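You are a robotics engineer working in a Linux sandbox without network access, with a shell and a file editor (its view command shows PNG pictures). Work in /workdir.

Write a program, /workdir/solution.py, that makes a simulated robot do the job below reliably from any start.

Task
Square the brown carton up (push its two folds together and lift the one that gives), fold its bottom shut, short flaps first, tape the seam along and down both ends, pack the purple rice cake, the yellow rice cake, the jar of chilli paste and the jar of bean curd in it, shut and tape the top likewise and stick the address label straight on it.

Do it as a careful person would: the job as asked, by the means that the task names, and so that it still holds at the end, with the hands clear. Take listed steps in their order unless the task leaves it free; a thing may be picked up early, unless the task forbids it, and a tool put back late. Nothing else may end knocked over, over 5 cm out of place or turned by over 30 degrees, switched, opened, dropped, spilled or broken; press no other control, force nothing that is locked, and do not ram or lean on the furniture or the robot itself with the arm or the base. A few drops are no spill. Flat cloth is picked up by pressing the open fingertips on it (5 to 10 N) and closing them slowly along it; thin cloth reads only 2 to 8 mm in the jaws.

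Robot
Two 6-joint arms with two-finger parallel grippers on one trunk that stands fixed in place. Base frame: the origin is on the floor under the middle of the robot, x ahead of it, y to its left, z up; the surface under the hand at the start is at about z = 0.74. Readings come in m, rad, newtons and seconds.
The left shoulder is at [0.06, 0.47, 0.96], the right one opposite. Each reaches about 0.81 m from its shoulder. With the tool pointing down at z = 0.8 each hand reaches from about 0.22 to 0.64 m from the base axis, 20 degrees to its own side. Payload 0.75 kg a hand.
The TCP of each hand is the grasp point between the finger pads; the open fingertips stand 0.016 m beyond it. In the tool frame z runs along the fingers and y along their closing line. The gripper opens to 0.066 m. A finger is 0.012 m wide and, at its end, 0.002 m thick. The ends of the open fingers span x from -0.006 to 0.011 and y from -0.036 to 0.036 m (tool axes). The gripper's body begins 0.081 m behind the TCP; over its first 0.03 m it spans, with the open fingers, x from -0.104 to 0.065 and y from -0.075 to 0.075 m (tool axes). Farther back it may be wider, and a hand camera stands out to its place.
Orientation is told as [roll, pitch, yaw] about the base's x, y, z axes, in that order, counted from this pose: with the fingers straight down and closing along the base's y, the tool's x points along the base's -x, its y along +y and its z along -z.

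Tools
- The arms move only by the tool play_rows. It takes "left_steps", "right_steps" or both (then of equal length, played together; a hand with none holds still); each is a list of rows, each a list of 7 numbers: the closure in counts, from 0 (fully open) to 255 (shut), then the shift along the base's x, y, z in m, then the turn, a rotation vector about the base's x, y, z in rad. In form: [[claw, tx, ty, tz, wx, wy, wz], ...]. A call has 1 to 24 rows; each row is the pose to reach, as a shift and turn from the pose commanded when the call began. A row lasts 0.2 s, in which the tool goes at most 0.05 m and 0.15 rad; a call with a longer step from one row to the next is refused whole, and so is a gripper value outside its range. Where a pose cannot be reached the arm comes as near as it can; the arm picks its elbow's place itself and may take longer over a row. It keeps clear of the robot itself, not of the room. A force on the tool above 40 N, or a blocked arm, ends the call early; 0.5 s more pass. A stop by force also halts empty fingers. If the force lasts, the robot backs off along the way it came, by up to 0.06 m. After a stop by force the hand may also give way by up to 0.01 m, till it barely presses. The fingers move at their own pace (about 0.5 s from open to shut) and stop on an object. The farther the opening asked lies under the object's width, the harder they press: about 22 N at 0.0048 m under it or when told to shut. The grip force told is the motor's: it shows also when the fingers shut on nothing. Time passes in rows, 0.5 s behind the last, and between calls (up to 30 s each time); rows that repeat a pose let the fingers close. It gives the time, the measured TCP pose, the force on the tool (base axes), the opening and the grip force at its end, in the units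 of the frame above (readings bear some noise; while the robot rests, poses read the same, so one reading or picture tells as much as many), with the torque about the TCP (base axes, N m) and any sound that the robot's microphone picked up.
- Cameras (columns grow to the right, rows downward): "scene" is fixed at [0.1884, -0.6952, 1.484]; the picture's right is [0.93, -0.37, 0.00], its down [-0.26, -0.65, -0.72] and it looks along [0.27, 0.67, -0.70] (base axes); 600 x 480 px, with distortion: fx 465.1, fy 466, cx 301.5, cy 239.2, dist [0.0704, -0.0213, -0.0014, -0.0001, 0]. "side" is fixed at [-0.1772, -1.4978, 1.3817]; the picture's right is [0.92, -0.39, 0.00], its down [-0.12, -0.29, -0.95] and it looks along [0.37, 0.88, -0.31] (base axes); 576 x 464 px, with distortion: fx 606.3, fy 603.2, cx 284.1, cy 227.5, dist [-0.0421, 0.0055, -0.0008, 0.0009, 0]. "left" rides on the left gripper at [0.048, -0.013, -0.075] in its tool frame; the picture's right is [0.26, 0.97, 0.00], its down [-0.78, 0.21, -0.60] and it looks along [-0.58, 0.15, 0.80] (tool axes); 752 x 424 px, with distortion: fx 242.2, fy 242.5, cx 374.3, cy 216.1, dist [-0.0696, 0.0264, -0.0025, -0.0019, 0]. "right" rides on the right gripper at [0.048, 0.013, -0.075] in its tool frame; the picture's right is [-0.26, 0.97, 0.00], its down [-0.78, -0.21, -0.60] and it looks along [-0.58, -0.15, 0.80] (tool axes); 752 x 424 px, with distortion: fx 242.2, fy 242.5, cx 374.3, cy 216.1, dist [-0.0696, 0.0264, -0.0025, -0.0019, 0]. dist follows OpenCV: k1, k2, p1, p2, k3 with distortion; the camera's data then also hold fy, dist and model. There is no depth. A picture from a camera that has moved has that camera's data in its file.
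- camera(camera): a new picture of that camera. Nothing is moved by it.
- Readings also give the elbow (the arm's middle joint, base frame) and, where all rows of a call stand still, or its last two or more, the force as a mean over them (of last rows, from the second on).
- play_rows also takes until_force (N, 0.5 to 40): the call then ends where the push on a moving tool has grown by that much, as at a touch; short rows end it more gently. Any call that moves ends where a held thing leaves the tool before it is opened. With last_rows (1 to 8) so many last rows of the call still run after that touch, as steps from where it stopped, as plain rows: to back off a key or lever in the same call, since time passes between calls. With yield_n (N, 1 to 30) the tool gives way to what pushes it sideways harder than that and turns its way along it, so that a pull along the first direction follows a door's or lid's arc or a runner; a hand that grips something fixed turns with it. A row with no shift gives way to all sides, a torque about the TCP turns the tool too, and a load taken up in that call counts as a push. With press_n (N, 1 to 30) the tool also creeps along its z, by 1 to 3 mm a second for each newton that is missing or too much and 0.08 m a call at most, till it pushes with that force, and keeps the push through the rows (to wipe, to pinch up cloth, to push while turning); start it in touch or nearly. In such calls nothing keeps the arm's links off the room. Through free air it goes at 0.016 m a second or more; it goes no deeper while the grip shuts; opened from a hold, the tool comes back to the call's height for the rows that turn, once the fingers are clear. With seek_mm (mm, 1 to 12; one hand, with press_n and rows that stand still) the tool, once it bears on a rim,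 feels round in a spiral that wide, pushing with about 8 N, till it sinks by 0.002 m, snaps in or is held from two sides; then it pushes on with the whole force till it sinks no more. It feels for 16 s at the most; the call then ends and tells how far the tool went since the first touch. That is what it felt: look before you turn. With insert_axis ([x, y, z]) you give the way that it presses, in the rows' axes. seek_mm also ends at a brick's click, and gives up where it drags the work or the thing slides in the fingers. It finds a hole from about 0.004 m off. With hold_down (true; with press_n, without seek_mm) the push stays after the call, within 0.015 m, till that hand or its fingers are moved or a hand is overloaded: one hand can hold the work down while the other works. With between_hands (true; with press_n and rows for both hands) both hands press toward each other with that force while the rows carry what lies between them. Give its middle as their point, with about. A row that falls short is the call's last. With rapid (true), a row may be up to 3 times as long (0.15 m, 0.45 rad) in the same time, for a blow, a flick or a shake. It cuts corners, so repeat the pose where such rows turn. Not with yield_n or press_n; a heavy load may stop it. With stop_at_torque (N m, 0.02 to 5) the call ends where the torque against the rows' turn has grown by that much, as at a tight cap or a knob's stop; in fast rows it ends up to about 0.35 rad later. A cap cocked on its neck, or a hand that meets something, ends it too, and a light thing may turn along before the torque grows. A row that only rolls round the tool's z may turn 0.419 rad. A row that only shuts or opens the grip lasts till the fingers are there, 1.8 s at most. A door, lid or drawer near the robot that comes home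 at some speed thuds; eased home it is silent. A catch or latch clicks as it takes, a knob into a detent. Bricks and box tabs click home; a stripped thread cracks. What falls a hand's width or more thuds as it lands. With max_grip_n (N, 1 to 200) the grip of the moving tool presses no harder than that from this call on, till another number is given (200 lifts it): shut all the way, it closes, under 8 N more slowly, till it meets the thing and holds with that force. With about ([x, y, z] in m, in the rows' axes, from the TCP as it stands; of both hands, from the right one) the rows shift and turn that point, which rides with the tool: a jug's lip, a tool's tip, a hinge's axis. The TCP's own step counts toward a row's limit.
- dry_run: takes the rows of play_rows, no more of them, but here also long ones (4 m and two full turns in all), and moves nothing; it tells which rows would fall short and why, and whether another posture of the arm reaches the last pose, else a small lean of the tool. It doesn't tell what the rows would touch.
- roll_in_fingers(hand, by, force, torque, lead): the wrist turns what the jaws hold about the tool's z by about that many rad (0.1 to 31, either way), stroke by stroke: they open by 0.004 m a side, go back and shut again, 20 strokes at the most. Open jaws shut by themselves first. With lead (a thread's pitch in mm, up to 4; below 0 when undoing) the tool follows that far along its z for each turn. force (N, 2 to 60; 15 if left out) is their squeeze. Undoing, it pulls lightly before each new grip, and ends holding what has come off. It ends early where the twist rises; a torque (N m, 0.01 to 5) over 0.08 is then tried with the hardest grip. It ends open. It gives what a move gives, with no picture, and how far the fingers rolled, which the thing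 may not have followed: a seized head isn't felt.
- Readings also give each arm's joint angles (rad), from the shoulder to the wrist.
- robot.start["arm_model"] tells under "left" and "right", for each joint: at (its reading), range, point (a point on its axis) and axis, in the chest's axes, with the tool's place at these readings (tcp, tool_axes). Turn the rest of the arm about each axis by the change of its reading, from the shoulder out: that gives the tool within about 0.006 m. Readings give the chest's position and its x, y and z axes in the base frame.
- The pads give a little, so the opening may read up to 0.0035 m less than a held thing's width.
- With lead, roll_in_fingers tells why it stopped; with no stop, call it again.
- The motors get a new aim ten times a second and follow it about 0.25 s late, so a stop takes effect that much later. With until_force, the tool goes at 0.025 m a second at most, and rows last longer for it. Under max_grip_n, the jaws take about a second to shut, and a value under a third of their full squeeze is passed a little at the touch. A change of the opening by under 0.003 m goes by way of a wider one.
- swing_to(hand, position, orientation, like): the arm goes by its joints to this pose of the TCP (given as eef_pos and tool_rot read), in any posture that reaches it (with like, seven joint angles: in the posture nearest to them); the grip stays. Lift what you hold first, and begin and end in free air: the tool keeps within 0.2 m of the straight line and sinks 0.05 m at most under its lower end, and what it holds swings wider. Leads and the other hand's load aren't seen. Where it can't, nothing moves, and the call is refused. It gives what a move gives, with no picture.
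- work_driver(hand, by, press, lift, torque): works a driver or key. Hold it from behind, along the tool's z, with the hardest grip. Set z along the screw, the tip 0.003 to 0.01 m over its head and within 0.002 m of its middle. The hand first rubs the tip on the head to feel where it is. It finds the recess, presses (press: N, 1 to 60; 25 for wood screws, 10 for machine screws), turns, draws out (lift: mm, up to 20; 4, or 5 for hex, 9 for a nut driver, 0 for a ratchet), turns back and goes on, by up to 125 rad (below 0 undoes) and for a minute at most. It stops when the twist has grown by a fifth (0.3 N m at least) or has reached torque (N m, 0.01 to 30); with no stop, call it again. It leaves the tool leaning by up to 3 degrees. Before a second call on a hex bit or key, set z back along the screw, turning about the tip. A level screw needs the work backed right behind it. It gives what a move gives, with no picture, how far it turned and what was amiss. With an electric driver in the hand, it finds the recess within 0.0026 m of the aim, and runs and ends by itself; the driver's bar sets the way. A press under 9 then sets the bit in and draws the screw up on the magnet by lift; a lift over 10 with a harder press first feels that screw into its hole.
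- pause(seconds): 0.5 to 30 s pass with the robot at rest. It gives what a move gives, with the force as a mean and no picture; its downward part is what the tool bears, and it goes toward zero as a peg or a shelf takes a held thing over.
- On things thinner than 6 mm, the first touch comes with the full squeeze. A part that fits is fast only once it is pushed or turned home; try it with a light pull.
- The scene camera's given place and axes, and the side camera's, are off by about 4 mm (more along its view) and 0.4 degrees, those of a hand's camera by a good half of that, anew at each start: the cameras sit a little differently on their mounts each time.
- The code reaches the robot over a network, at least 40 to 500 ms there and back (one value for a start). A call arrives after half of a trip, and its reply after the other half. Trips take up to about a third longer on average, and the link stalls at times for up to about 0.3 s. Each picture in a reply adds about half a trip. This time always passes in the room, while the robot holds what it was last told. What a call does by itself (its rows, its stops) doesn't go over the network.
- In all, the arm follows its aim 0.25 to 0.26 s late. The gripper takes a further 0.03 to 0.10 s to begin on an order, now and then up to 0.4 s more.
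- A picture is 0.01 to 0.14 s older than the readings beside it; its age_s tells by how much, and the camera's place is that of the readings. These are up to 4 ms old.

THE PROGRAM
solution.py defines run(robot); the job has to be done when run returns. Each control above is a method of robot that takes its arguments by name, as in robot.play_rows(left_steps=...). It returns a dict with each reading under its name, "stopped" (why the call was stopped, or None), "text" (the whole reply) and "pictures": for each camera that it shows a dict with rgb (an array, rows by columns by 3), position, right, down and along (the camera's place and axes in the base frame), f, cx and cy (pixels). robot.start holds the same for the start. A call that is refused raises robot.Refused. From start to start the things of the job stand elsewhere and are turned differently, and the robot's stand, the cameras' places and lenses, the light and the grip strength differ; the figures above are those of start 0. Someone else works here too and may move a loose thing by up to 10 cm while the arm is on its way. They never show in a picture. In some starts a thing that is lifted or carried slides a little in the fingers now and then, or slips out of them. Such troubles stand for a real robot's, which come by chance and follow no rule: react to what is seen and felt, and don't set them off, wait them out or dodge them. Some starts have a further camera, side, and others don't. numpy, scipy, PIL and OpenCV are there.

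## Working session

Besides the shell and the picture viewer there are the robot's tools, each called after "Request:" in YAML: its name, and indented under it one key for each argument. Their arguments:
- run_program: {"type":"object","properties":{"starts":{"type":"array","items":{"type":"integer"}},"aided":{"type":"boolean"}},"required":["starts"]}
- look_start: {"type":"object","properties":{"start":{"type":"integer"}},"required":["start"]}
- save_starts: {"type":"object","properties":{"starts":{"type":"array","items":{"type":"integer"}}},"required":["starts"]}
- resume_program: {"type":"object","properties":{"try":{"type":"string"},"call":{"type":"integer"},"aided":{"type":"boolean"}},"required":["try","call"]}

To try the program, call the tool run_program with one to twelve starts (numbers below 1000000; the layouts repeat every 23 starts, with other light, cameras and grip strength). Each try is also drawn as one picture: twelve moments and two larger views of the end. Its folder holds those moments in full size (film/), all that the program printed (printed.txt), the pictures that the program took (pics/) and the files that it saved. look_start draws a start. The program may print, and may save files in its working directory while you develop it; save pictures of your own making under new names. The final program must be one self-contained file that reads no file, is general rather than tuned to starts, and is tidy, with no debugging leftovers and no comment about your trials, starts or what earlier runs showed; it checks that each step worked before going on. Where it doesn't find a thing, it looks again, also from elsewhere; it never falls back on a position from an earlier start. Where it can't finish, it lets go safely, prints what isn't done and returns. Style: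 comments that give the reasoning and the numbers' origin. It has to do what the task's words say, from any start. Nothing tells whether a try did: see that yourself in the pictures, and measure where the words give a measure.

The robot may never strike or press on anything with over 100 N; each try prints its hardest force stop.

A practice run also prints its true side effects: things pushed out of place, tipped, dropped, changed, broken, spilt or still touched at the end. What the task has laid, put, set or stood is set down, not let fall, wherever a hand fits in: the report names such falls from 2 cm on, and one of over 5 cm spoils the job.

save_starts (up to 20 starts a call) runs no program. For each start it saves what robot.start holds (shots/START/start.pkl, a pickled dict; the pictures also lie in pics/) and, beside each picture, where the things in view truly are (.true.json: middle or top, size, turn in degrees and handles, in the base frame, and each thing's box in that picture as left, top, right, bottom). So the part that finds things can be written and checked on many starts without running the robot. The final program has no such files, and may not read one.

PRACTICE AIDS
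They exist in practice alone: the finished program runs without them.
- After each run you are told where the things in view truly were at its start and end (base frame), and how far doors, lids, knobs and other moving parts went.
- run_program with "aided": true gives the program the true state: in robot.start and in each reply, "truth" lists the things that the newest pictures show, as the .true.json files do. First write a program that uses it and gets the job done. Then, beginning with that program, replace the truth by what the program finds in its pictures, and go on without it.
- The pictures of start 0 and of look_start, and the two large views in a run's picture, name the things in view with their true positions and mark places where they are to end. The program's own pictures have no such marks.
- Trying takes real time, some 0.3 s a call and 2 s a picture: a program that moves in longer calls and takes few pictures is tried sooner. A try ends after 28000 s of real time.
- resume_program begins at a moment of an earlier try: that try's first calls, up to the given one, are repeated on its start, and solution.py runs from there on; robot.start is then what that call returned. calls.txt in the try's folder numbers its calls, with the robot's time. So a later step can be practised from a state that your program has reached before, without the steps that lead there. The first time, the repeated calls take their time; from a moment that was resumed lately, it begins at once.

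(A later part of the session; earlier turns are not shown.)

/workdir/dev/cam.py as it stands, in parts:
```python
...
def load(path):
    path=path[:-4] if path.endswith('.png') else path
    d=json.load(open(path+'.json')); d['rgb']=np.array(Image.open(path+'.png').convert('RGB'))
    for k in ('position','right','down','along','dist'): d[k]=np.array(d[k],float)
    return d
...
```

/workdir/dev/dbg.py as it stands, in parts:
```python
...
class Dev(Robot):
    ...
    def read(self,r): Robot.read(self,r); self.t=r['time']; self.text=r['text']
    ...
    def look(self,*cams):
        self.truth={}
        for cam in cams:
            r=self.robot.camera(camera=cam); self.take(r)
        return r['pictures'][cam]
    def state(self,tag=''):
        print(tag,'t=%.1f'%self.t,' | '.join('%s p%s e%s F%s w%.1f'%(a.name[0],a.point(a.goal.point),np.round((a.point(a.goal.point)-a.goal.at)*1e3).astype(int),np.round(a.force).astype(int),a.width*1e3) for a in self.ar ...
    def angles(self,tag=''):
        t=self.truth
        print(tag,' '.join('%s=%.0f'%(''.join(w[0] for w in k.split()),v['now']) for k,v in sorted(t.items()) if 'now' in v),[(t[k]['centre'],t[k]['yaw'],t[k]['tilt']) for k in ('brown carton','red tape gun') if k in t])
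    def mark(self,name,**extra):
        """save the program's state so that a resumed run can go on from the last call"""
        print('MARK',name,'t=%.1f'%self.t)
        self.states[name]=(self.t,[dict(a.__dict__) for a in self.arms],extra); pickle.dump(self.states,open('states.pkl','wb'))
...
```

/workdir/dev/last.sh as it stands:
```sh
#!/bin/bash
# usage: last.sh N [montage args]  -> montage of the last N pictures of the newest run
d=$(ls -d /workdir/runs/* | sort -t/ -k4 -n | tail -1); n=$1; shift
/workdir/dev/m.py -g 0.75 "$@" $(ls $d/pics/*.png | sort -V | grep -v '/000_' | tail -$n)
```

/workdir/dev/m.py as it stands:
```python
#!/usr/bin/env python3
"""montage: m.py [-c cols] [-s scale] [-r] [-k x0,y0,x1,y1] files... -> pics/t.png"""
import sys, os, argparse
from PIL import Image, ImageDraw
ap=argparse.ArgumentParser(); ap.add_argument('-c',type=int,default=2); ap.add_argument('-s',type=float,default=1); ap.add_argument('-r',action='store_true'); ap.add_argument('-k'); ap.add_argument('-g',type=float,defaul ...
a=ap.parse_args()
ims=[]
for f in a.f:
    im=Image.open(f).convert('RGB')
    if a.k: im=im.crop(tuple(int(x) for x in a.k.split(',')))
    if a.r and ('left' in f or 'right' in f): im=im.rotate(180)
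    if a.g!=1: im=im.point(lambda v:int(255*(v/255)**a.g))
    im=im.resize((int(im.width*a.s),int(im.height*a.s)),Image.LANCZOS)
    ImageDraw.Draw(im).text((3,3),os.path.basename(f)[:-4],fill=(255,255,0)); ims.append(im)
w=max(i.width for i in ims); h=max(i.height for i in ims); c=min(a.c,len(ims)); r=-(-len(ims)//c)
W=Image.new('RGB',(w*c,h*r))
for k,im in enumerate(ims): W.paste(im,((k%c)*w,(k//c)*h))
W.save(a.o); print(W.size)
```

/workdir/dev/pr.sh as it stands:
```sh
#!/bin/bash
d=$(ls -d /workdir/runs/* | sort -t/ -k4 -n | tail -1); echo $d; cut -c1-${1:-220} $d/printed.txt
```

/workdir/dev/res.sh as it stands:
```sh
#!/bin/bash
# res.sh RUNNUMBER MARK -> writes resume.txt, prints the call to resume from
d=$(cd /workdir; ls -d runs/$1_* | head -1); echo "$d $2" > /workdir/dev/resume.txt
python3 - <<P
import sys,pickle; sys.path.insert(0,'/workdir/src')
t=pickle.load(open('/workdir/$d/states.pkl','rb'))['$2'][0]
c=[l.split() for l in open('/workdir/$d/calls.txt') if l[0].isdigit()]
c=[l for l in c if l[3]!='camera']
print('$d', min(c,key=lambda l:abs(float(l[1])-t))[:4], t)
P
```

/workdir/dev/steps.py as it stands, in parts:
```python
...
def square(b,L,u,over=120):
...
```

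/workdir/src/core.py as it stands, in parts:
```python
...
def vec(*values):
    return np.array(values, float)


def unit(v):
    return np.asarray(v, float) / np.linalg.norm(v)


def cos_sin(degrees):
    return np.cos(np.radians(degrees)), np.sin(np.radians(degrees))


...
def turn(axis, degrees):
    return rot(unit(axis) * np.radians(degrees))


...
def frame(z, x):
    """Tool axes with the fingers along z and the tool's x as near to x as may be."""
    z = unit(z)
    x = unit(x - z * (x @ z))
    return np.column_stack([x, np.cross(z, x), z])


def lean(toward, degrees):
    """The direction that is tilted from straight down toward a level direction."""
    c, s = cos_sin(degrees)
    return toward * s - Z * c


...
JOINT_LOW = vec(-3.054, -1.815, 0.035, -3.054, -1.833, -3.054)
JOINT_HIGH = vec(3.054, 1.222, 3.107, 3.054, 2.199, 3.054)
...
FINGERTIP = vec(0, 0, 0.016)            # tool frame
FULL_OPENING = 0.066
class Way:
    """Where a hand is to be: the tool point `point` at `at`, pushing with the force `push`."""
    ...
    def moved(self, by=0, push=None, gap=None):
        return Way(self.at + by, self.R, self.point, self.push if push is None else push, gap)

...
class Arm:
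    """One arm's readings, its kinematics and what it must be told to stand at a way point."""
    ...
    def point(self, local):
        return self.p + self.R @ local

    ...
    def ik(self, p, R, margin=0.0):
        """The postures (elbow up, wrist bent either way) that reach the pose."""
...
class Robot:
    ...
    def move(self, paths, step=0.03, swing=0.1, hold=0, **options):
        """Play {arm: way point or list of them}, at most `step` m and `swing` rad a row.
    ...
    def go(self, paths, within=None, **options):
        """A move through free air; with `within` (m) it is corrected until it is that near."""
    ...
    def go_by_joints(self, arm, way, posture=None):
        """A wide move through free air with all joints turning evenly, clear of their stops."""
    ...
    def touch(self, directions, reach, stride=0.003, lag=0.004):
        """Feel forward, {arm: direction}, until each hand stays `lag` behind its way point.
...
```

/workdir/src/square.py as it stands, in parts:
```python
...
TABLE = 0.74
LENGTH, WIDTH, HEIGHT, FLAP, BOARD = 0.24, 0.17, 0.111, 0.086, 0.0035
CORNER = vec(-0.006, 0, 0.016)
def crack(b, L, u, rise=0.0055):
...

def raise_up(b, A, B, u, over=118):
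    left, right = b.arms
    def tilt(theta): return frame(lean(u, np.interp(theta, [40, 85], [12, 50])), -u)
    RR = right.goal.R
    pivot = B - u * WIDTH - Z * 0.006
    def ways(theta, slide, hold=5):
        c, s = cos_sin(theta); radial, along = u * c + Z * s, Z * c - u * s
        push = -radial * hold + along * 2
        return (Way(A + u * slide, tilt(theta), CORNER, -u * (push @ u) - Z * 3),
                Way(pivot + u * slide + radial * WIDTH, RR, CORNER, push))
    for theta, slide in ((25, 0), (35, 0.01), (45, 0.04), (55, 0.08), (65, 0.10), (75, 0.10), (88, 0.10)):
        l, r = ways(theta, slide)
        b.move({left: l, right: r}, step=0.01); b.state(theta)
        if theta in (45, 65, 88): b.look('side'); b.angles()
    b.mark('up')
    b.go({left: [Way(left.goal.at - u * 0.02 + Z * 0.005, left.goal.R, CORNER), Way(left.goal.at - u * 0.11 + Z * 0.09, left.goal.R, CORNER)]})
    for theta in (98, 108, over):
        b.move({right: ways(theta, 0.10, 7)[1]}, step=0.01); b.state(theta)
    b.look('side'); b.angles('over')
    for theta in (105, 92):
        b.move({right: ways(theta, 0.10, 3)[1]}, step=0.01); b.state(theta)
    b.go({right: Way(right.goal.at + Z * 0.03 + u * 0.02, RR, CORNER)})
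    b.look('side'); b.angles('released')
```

```bash
cd /workdir; dev/pr.sh 150 | head -22; dev/last.sh 5 -c 3 -s 0.7
```

```text
/workdir/runs/022_start16
table t=9.9 l p[0.408 0.118 0.742] e[-2  1  0] F[-1  0  4] w29.3 | r p[ 0.409 -0.317  0.745] e[-1  0  0] F[1 2 2] w29.7
raised t=11.5 l p[0.407 0.118 0.742] e[-3  1  0] F[0 0 2] w29.8 | r p[ 0.41  -0.317  0.751] e[0 0 0] F[ 0  0 -2] w30.0
closed t=18.7 l p[0.419 0.105 0.741] e[ 9 12  0] F[-2  5  6] w29.9 | r p[ 0.413 -0.297  0.752] e[ 3 -4  1] F[-3 -5  1] w30.0
span 0.40163190191843345 0.006220554196328387
7 t=19.7 l p[0.418 0.103 0.741] e[-1 -2  0] F[3 5 6] w29.9 | r p[ 0.414 -0.298  0.752] e[ 1 -1  1] F[-2 -8  2] w30.0
-0.0006089270682067549
9 t=20.9 l p[0.419 0.103 0.741] e[ 0 -2  0] F[2 6 5] w29.9 | r p[ 0.414 -0.296  0.772] e[1 0 0] F[ -1 -10  -2] w30.0
-0.001093360804314325
14 t=21.9 l p[0.418 0.103 0.741] e[-1 -2  0] F[ 1 11  4] w30.1 | r p[ 0.414 -0.292  0.788] e[0 3 2] F[ -2 -12  -1] w30.0
-0.00414505402195442
19 t=22.9 l p[0.419 0.103 0.741] e[ 0 -2  0] F[ 2 17  3] w30.1 | r p[ 0.413 -0.288  0.801] e[0 5 4] F[ -1 -17   1] w30.0
-0.006230881881066075
 bw=161 ftf=0 lbf=0 ltf=0 lw=19 rbf=-0 rtf=-0 rw=19 [([0.41, -0.011, 0.742], -91.0, 0), ([0.424, -0.427, 0.769], 10.0, 0)]
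MARK cracked t=22.9
25 t=24.4 l p[0.418 0.103 0.742] e[-1 -1  0] F[1 2 3] w30.1 | r p[ 0.415 -0.282  0.818] e[ 2 -1  1] F[ 0 -5 -2] w30.0
35 t=25.5 l p[0.42  0.102 0.741] e[1 7 0] F[-8 14  9] w28.9 | r p[ 0.414 -0.278  0.842] e[ 1 -2 -1] F[ 0 -6  0] w30.0
45 t=26.7 l p[0.431 0.083 0.742] e[12 18  0] F[-7 19 14] w29.4 | r p[ 0.413 -0.287  0.865] e[ 0  0 -1] F[ 0 -4 -2] w30.0
 bbf=0 bw=150 ftf=0 lbf=0 ltf=0 lw=30 rbf=-0 rtf=-0 rw=30 [([0.421, -0.033, 0.752], -91.0, 5)]
55 t=28.4 l p[0.44  0.042 0.743] e[21 17  2] F[-4 15 11] w29.5 | r p[ 0.412 -0.302  0.885] e[-2  3  0] F[ 0 -2  0] w30.0
65 t=29.4 l p[0.428 0.012 0.745] e[9 7 3] F[ 0 10 12] w29.9 | r p[ 0.411 -0.299  0.898] e[-3  0 -2] F[ 0 -3 -1] w30.0
 bbf=0 bw=117 ftf=0 lbf=0 ltf=0 lw=63 rbf=-0 rtf=-0 rw=63 [([0.421, -0.105, 0.743], -91.0, 1)]
(1209, 648)
```

View /workdir/pics/t.png

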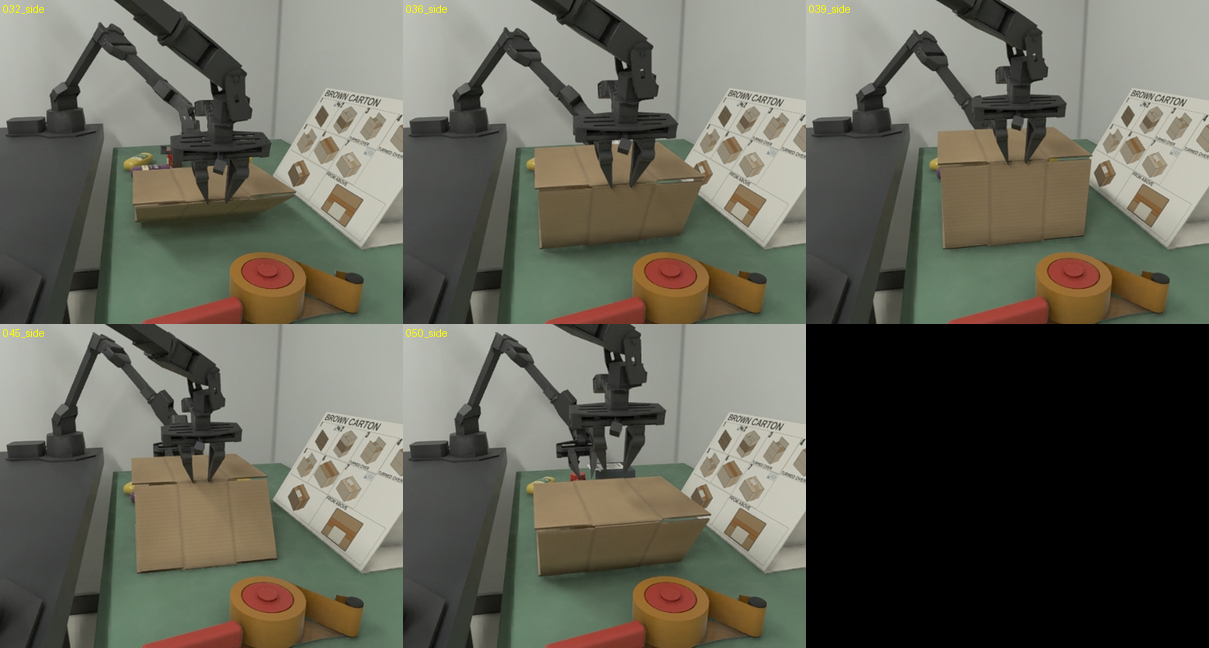

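```bash
cd /workdir; dev/res.sh 022 up; cat > solution.py <<'E'
import sys; sys.path.insert(0,'/workdir/dev')
from dbg import *
from square import *
def run(robot):
    b=Dev(robot); left,right=b.arms; e=b.states['cracked'][2]; A,B,u=e['A'],e['B'],e['u']
    RR=right.goal.R; pivot=B-u*WIDTH-Z*0.006+u*0.095
    def way(theta,hold=5,t=2):
        c, s = cos_sin(theta); radial, along = u * c + Z * s, Z * c - u * s
        return Way(pivot+radial*WIDTH,RR,CORNER,-radial*hold+along*t)
    b.go({left: [Way(left.goal.at - u * 0.02 + Z * 0.005, left.goal.R, CORNER), Way(left.goal.at - u * 0.11 + Z * 0.09, left.goal.R, CORNER), Way(left.goal.at - u * 0.2 + Z * 0.25, frame(lean(u,30),-u), CORNER)]})
    b.move({right:[way(t) for t in (98,108,118)]},step=0.01); b.state(118)
    robot.pause(seconds=20)
    b.move({right:[way(t,2,1) for t in (108,98,88,78,68,58)]},step=0.01); b.state(58); b.look('side'); b.angles()
    b.move({right:[way(t,3,1) for t in (68,78,88)]},step=0.01); b.state(88);  b.look('side'); b.angles()
    b.move({right:[way(t,4) for t in (98,108,118,128)]},step=0.01); b.state(128)
    for t in (138,148,158,165): b.move({right:way(t,1,3)},step=0.01); b.state(t)
    b.look('side'); b.angles('over')
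    b.move({right:[way(t,1,2) for t in (155,145,135,125,115)]},step=0.01); b.state(115)
    b.move({right:[way(t,2,0.5) for t in (105,95,88)]},step=0.01); b.state(88)
    b.go({right: Way(right.goal.at + Z * 0.03 + u * 0.02, RR, CORNER)})
    b.look('side'); b.angles('released'); robot.pause(seconds=20); b.look('side'); b.angles('released'); b.mark('squared')
E
```

```text
runs/022_start16 ['33', '32.1', 's', 'play_rows'] 32.1
```

Request:
resume_program:
  try: "runs/022_start16"
  call: 33
  aided: true

```text
start 16: the program ran to its end; ended at 101 s after 19 calls; force stops 1, the hardest at 40 N; side effects: none; picture: runs/023_start16/film.png
truly, at the start (base frame, m): brown carton middle [0.41, -0.015, 0.742], turned -90.0 degrees; purple rice cake middle [0.335, 0.185, 0.758], turned -87.0 degrees; brown carton inside top [0.36, -0.015, 0.828], turned -90.0 degrees; yellow rice cake middle [0.302, 0.298, 0.758], turned -35.0 degrees; jar of chilli paste middle [0.42, 0.278, 0.769], turned 174.0 degrees; jar of bean curd middle [0.616, 0.156, 0.769], turned 180.0 degrees; address label middle [0.515, 0.285, 0.815], turned -90.0 degrees; brown carton left bottom flap middle [0.315, 0.02, 0.749], turned to 0.0 degrees (shut 90.0, open 0.0); brown carton front bottom flap middle [0.311, -0.015, 0.742], turned to 0.0 degrees (shut 90.0, open 0.0); brown carton left wall middle [0.41, 0.02, 0.749], turned to 2.0 degrees (shut 90.0, open 0.0); brown carton back bottom flap middle [0.311, -0.185, 0.752], turned to 0.0 degrees (shut 90.0, open 0.0); brown carton back wall middle [0.41, -0.185, 0.752], turned to 178.0 degrees (shut 90.0, open 0.0); brown carton left top flap middle [0.505, 0.02, 0.749], turned to 0.0 degrees (shut 90.0, open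 0.0); brown carton front top flap middle [0.509, -0.015, 0.742], turned to 0.0 degrees (shut 90.0, open 0.0); brown carton right bottom flap middle [0.315, -0.22, 0.745], turned to -0.0 degrees (shut 90.0, open 0.0); brown carton right wall middle [0.41, -0.22, 0.745], turned to 2.0 degrees (shut 90.0, open 0.0)
truly, at the end (base frame, m): brown carton middle [0.436, -0.018, 0.742], turned -92.0 degrees; purple rice cake middle [0.335, 0.185, 0.758], turned -87.0 degrees; brown carton inside top [0.387, -0.016, 0.828], turned -92.0 degrees; yellow rice cake middle [0.302, 0.298, 0.758], turned -35.0 degrees; jar of chilli paste middle [0.42, 0.278, 0.769], turned 174.0 degrees; jar of bean curd middle [0.616, 0.156, 0.769], turned 180.0 degrees; address label middle [0.515, 0.285, 0.815], turned -90.0 degrees; brown carton right wall middle [0.432, -0.141, 0.829], turned to 89.1 degrees (shut 90.0, open 0.0); brown carton right bottom flap middle [0.337, -0.138, 0.828], turned to 0.0 degrees (shut 90.0, open 0.0); brown carton right top flap middle [0.527, -0.145, 0.828], turned to 0.0 degrees (shut 90.0, open 0.0); brown carton left wall middle [0.441, 0.102, 0.829], turned to 89.1 degrees (shut 90.0, open 0.0); brown carton left bottom flap middle [0.346, 0.106, 0.829], turned to 0.0 degrees (shut 90.0, open 0.0); brown carton back wall middle [0.436, -0.021, 0.915], turned to 90.9 degrees (shut 90.0, open 0.0); brown carton left top flap middle [0.536, 0.099, 0.829], turned to 0.0 degrees (shut 90.0, open 0.0); brown carton back bottom flap middle [0.337, -0.017, 0.915], turned to 0.0 degrees (shut 90.0, open 0.0); brown carton back top flap middle [0.535, -0.024, 0.915], turned to 0.0 degrees (shut 90.0, open 0.0)
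truly, parts that move: brown carton left bottom flap turns from 90 (shut) to 0 (open) degrees: 0 at the start, 0 to 0 on the way, 0 at the end; brown carton front bottom flap turns from 90 (shut) to 0 (open) degrees: 0 at the start, 0 to 0.5 on the way, 0.5 at the end; brown carton left wall turns from 90 (shut) to 0 (open) degrees: 2 at the start, 2 to 135.1 on the way, 89.1 at the end; brown carton back bottom flap turns from 90 (shut) to 0 (open) degrees: 0 at the start, 0 to 0 on the way, 0 at the end; brown carton back wall turns from 90 (shut) to 0 (open) degrees: 178 at the start, 45 to 178 on the way, 90.9 at the end; brown carton left top flap turns from 90 (shut) to 0 (open) degrees: 0 at the start, 0 to 0 on the way, 0 at the end; brown carton front top flap turns from 90 (shut) to 0 (open) degrees: 0 at the start, 0 to 0.2 on the way, 0.2 at the end; brown carton right bottom flap turns from 90 (shut) to 0 (open) degrees: -0 at the start, -0 to -0 on the way, 0 at the end
118 t=37.9 l p[0.419 0.204 0.993] e[ 0 -1  2] F[ 0 -1 -1] w30.2 | r p[ 0.415 -0.14   0.899] e[2 2 3] F[0 0 7] w29.7
58 t=62.7 l p[0.421 0.205 0.998] e[2 0 6] F[1 0 0] w30.2 | r p[ 0.413 -0.308  0.894] e[-1  4  5] F[3 0 2] w30.0
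 bbf=0 btf=0 bw=120 fbf=0 rbf=-0 rtf=-0 rw=60 [([0.418, -0.107, 0.742], -91.0, 0), ([0.424, -0.427, 0.769], 10.0, 0)]
88 t=65.2 l p[0.421 0.205 0.997] e[2 0 6] F[ 1  0 -1] w30.2 | r p[ 0.411 -0.229  0.912] e[-2 -1 -3] F[-3 -2  1] w29.7
 bbf=0 btf=0 bw=104 fbf=0 lw=76 rbf=-0 rtf=-0 rw=76 [([0.419, -0.071, 0.742], -91.0, 0), ([0.424, -0.427, 0.769], 10.0, 0)]
128 t=68.3 l p[0.421 0.205 0.998] e[2 0 6] F[ 1  0 -1] w30.2 | r p[ 0.414 -0.117  0.878] e[ 1  0 -1] F[-2 -1  2] w29.7
138 t=69.5 l p[0.421 0.205 0.998] e[2 0 6] F[1 0 0] w30.2 | r p[ 0.413 -0.097  0.859] e[ 0 -1 -1] F[-3 -3  0] w29.7
148 t=70.7 l p[0.421 0.205 0.998] e[2 1 7] F[0 0 0] w30.2 | r p[ 0.422 -0.077  0.855] e[ 9  1 19] F[-5 -9 19] w30.3
158 t=71.9 l p[0.421 0.205 0.998] e[2 1 7] F[ 1 -1 -1] w30.2 | r p[ 0.432 -0.058  0.855] e[19  6 46] F[ -8 -14  32] w30.5
   ! 72.9 stopped in row 3 (right hand): the force on the tool passed its limit 
165 t=72.9 l p[0.422 0.218 1.009] e[0 0 0] F[1 0 1] w30.2 | r p[ 0.432 -0.068  0.858] e[0 0 0] F[3 2 1] w29.8
over bbf=0 btf=0 bw=45 fbf=0 ftf=0 lw=135 rbf=0 rtf=0 rw=135 [([0.436, -0.031, 0.742], -92.0, 0)]
115 t=76.8 l p[0.421 0.218 1.009] e[-1  1  0] F[ 0  1 -2] w30.2 | r p[ 0.413 -0.145  0.918] e[-1  6 18] F[3 2 0] w29.8
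88 t=79.2 l p[0.421 0.218 1.009] e[-1  1  0] F[0 0 0] w30.2 | r p[ 0.413 -0.225  0.934] e[ 0  3 19] F[2 2 0] w29.8
released bbf=0 bw=91 lbf=0 ltf=0 lw=89 rbf=0 rtf=0 rw=89 [([0.436, -0.018, 0.742], -92.0, 0), ([0.424, -0.427, 0.769], 10.0, 0)]
released bbf=0 btf=0 bw=91 lbf=0 ltf=0 lw=89 rbf=0 rtf=0 rw=89 [([0.436, -0.018, 0.742], -92.0, 0)]
MARK squared t=80.2
```

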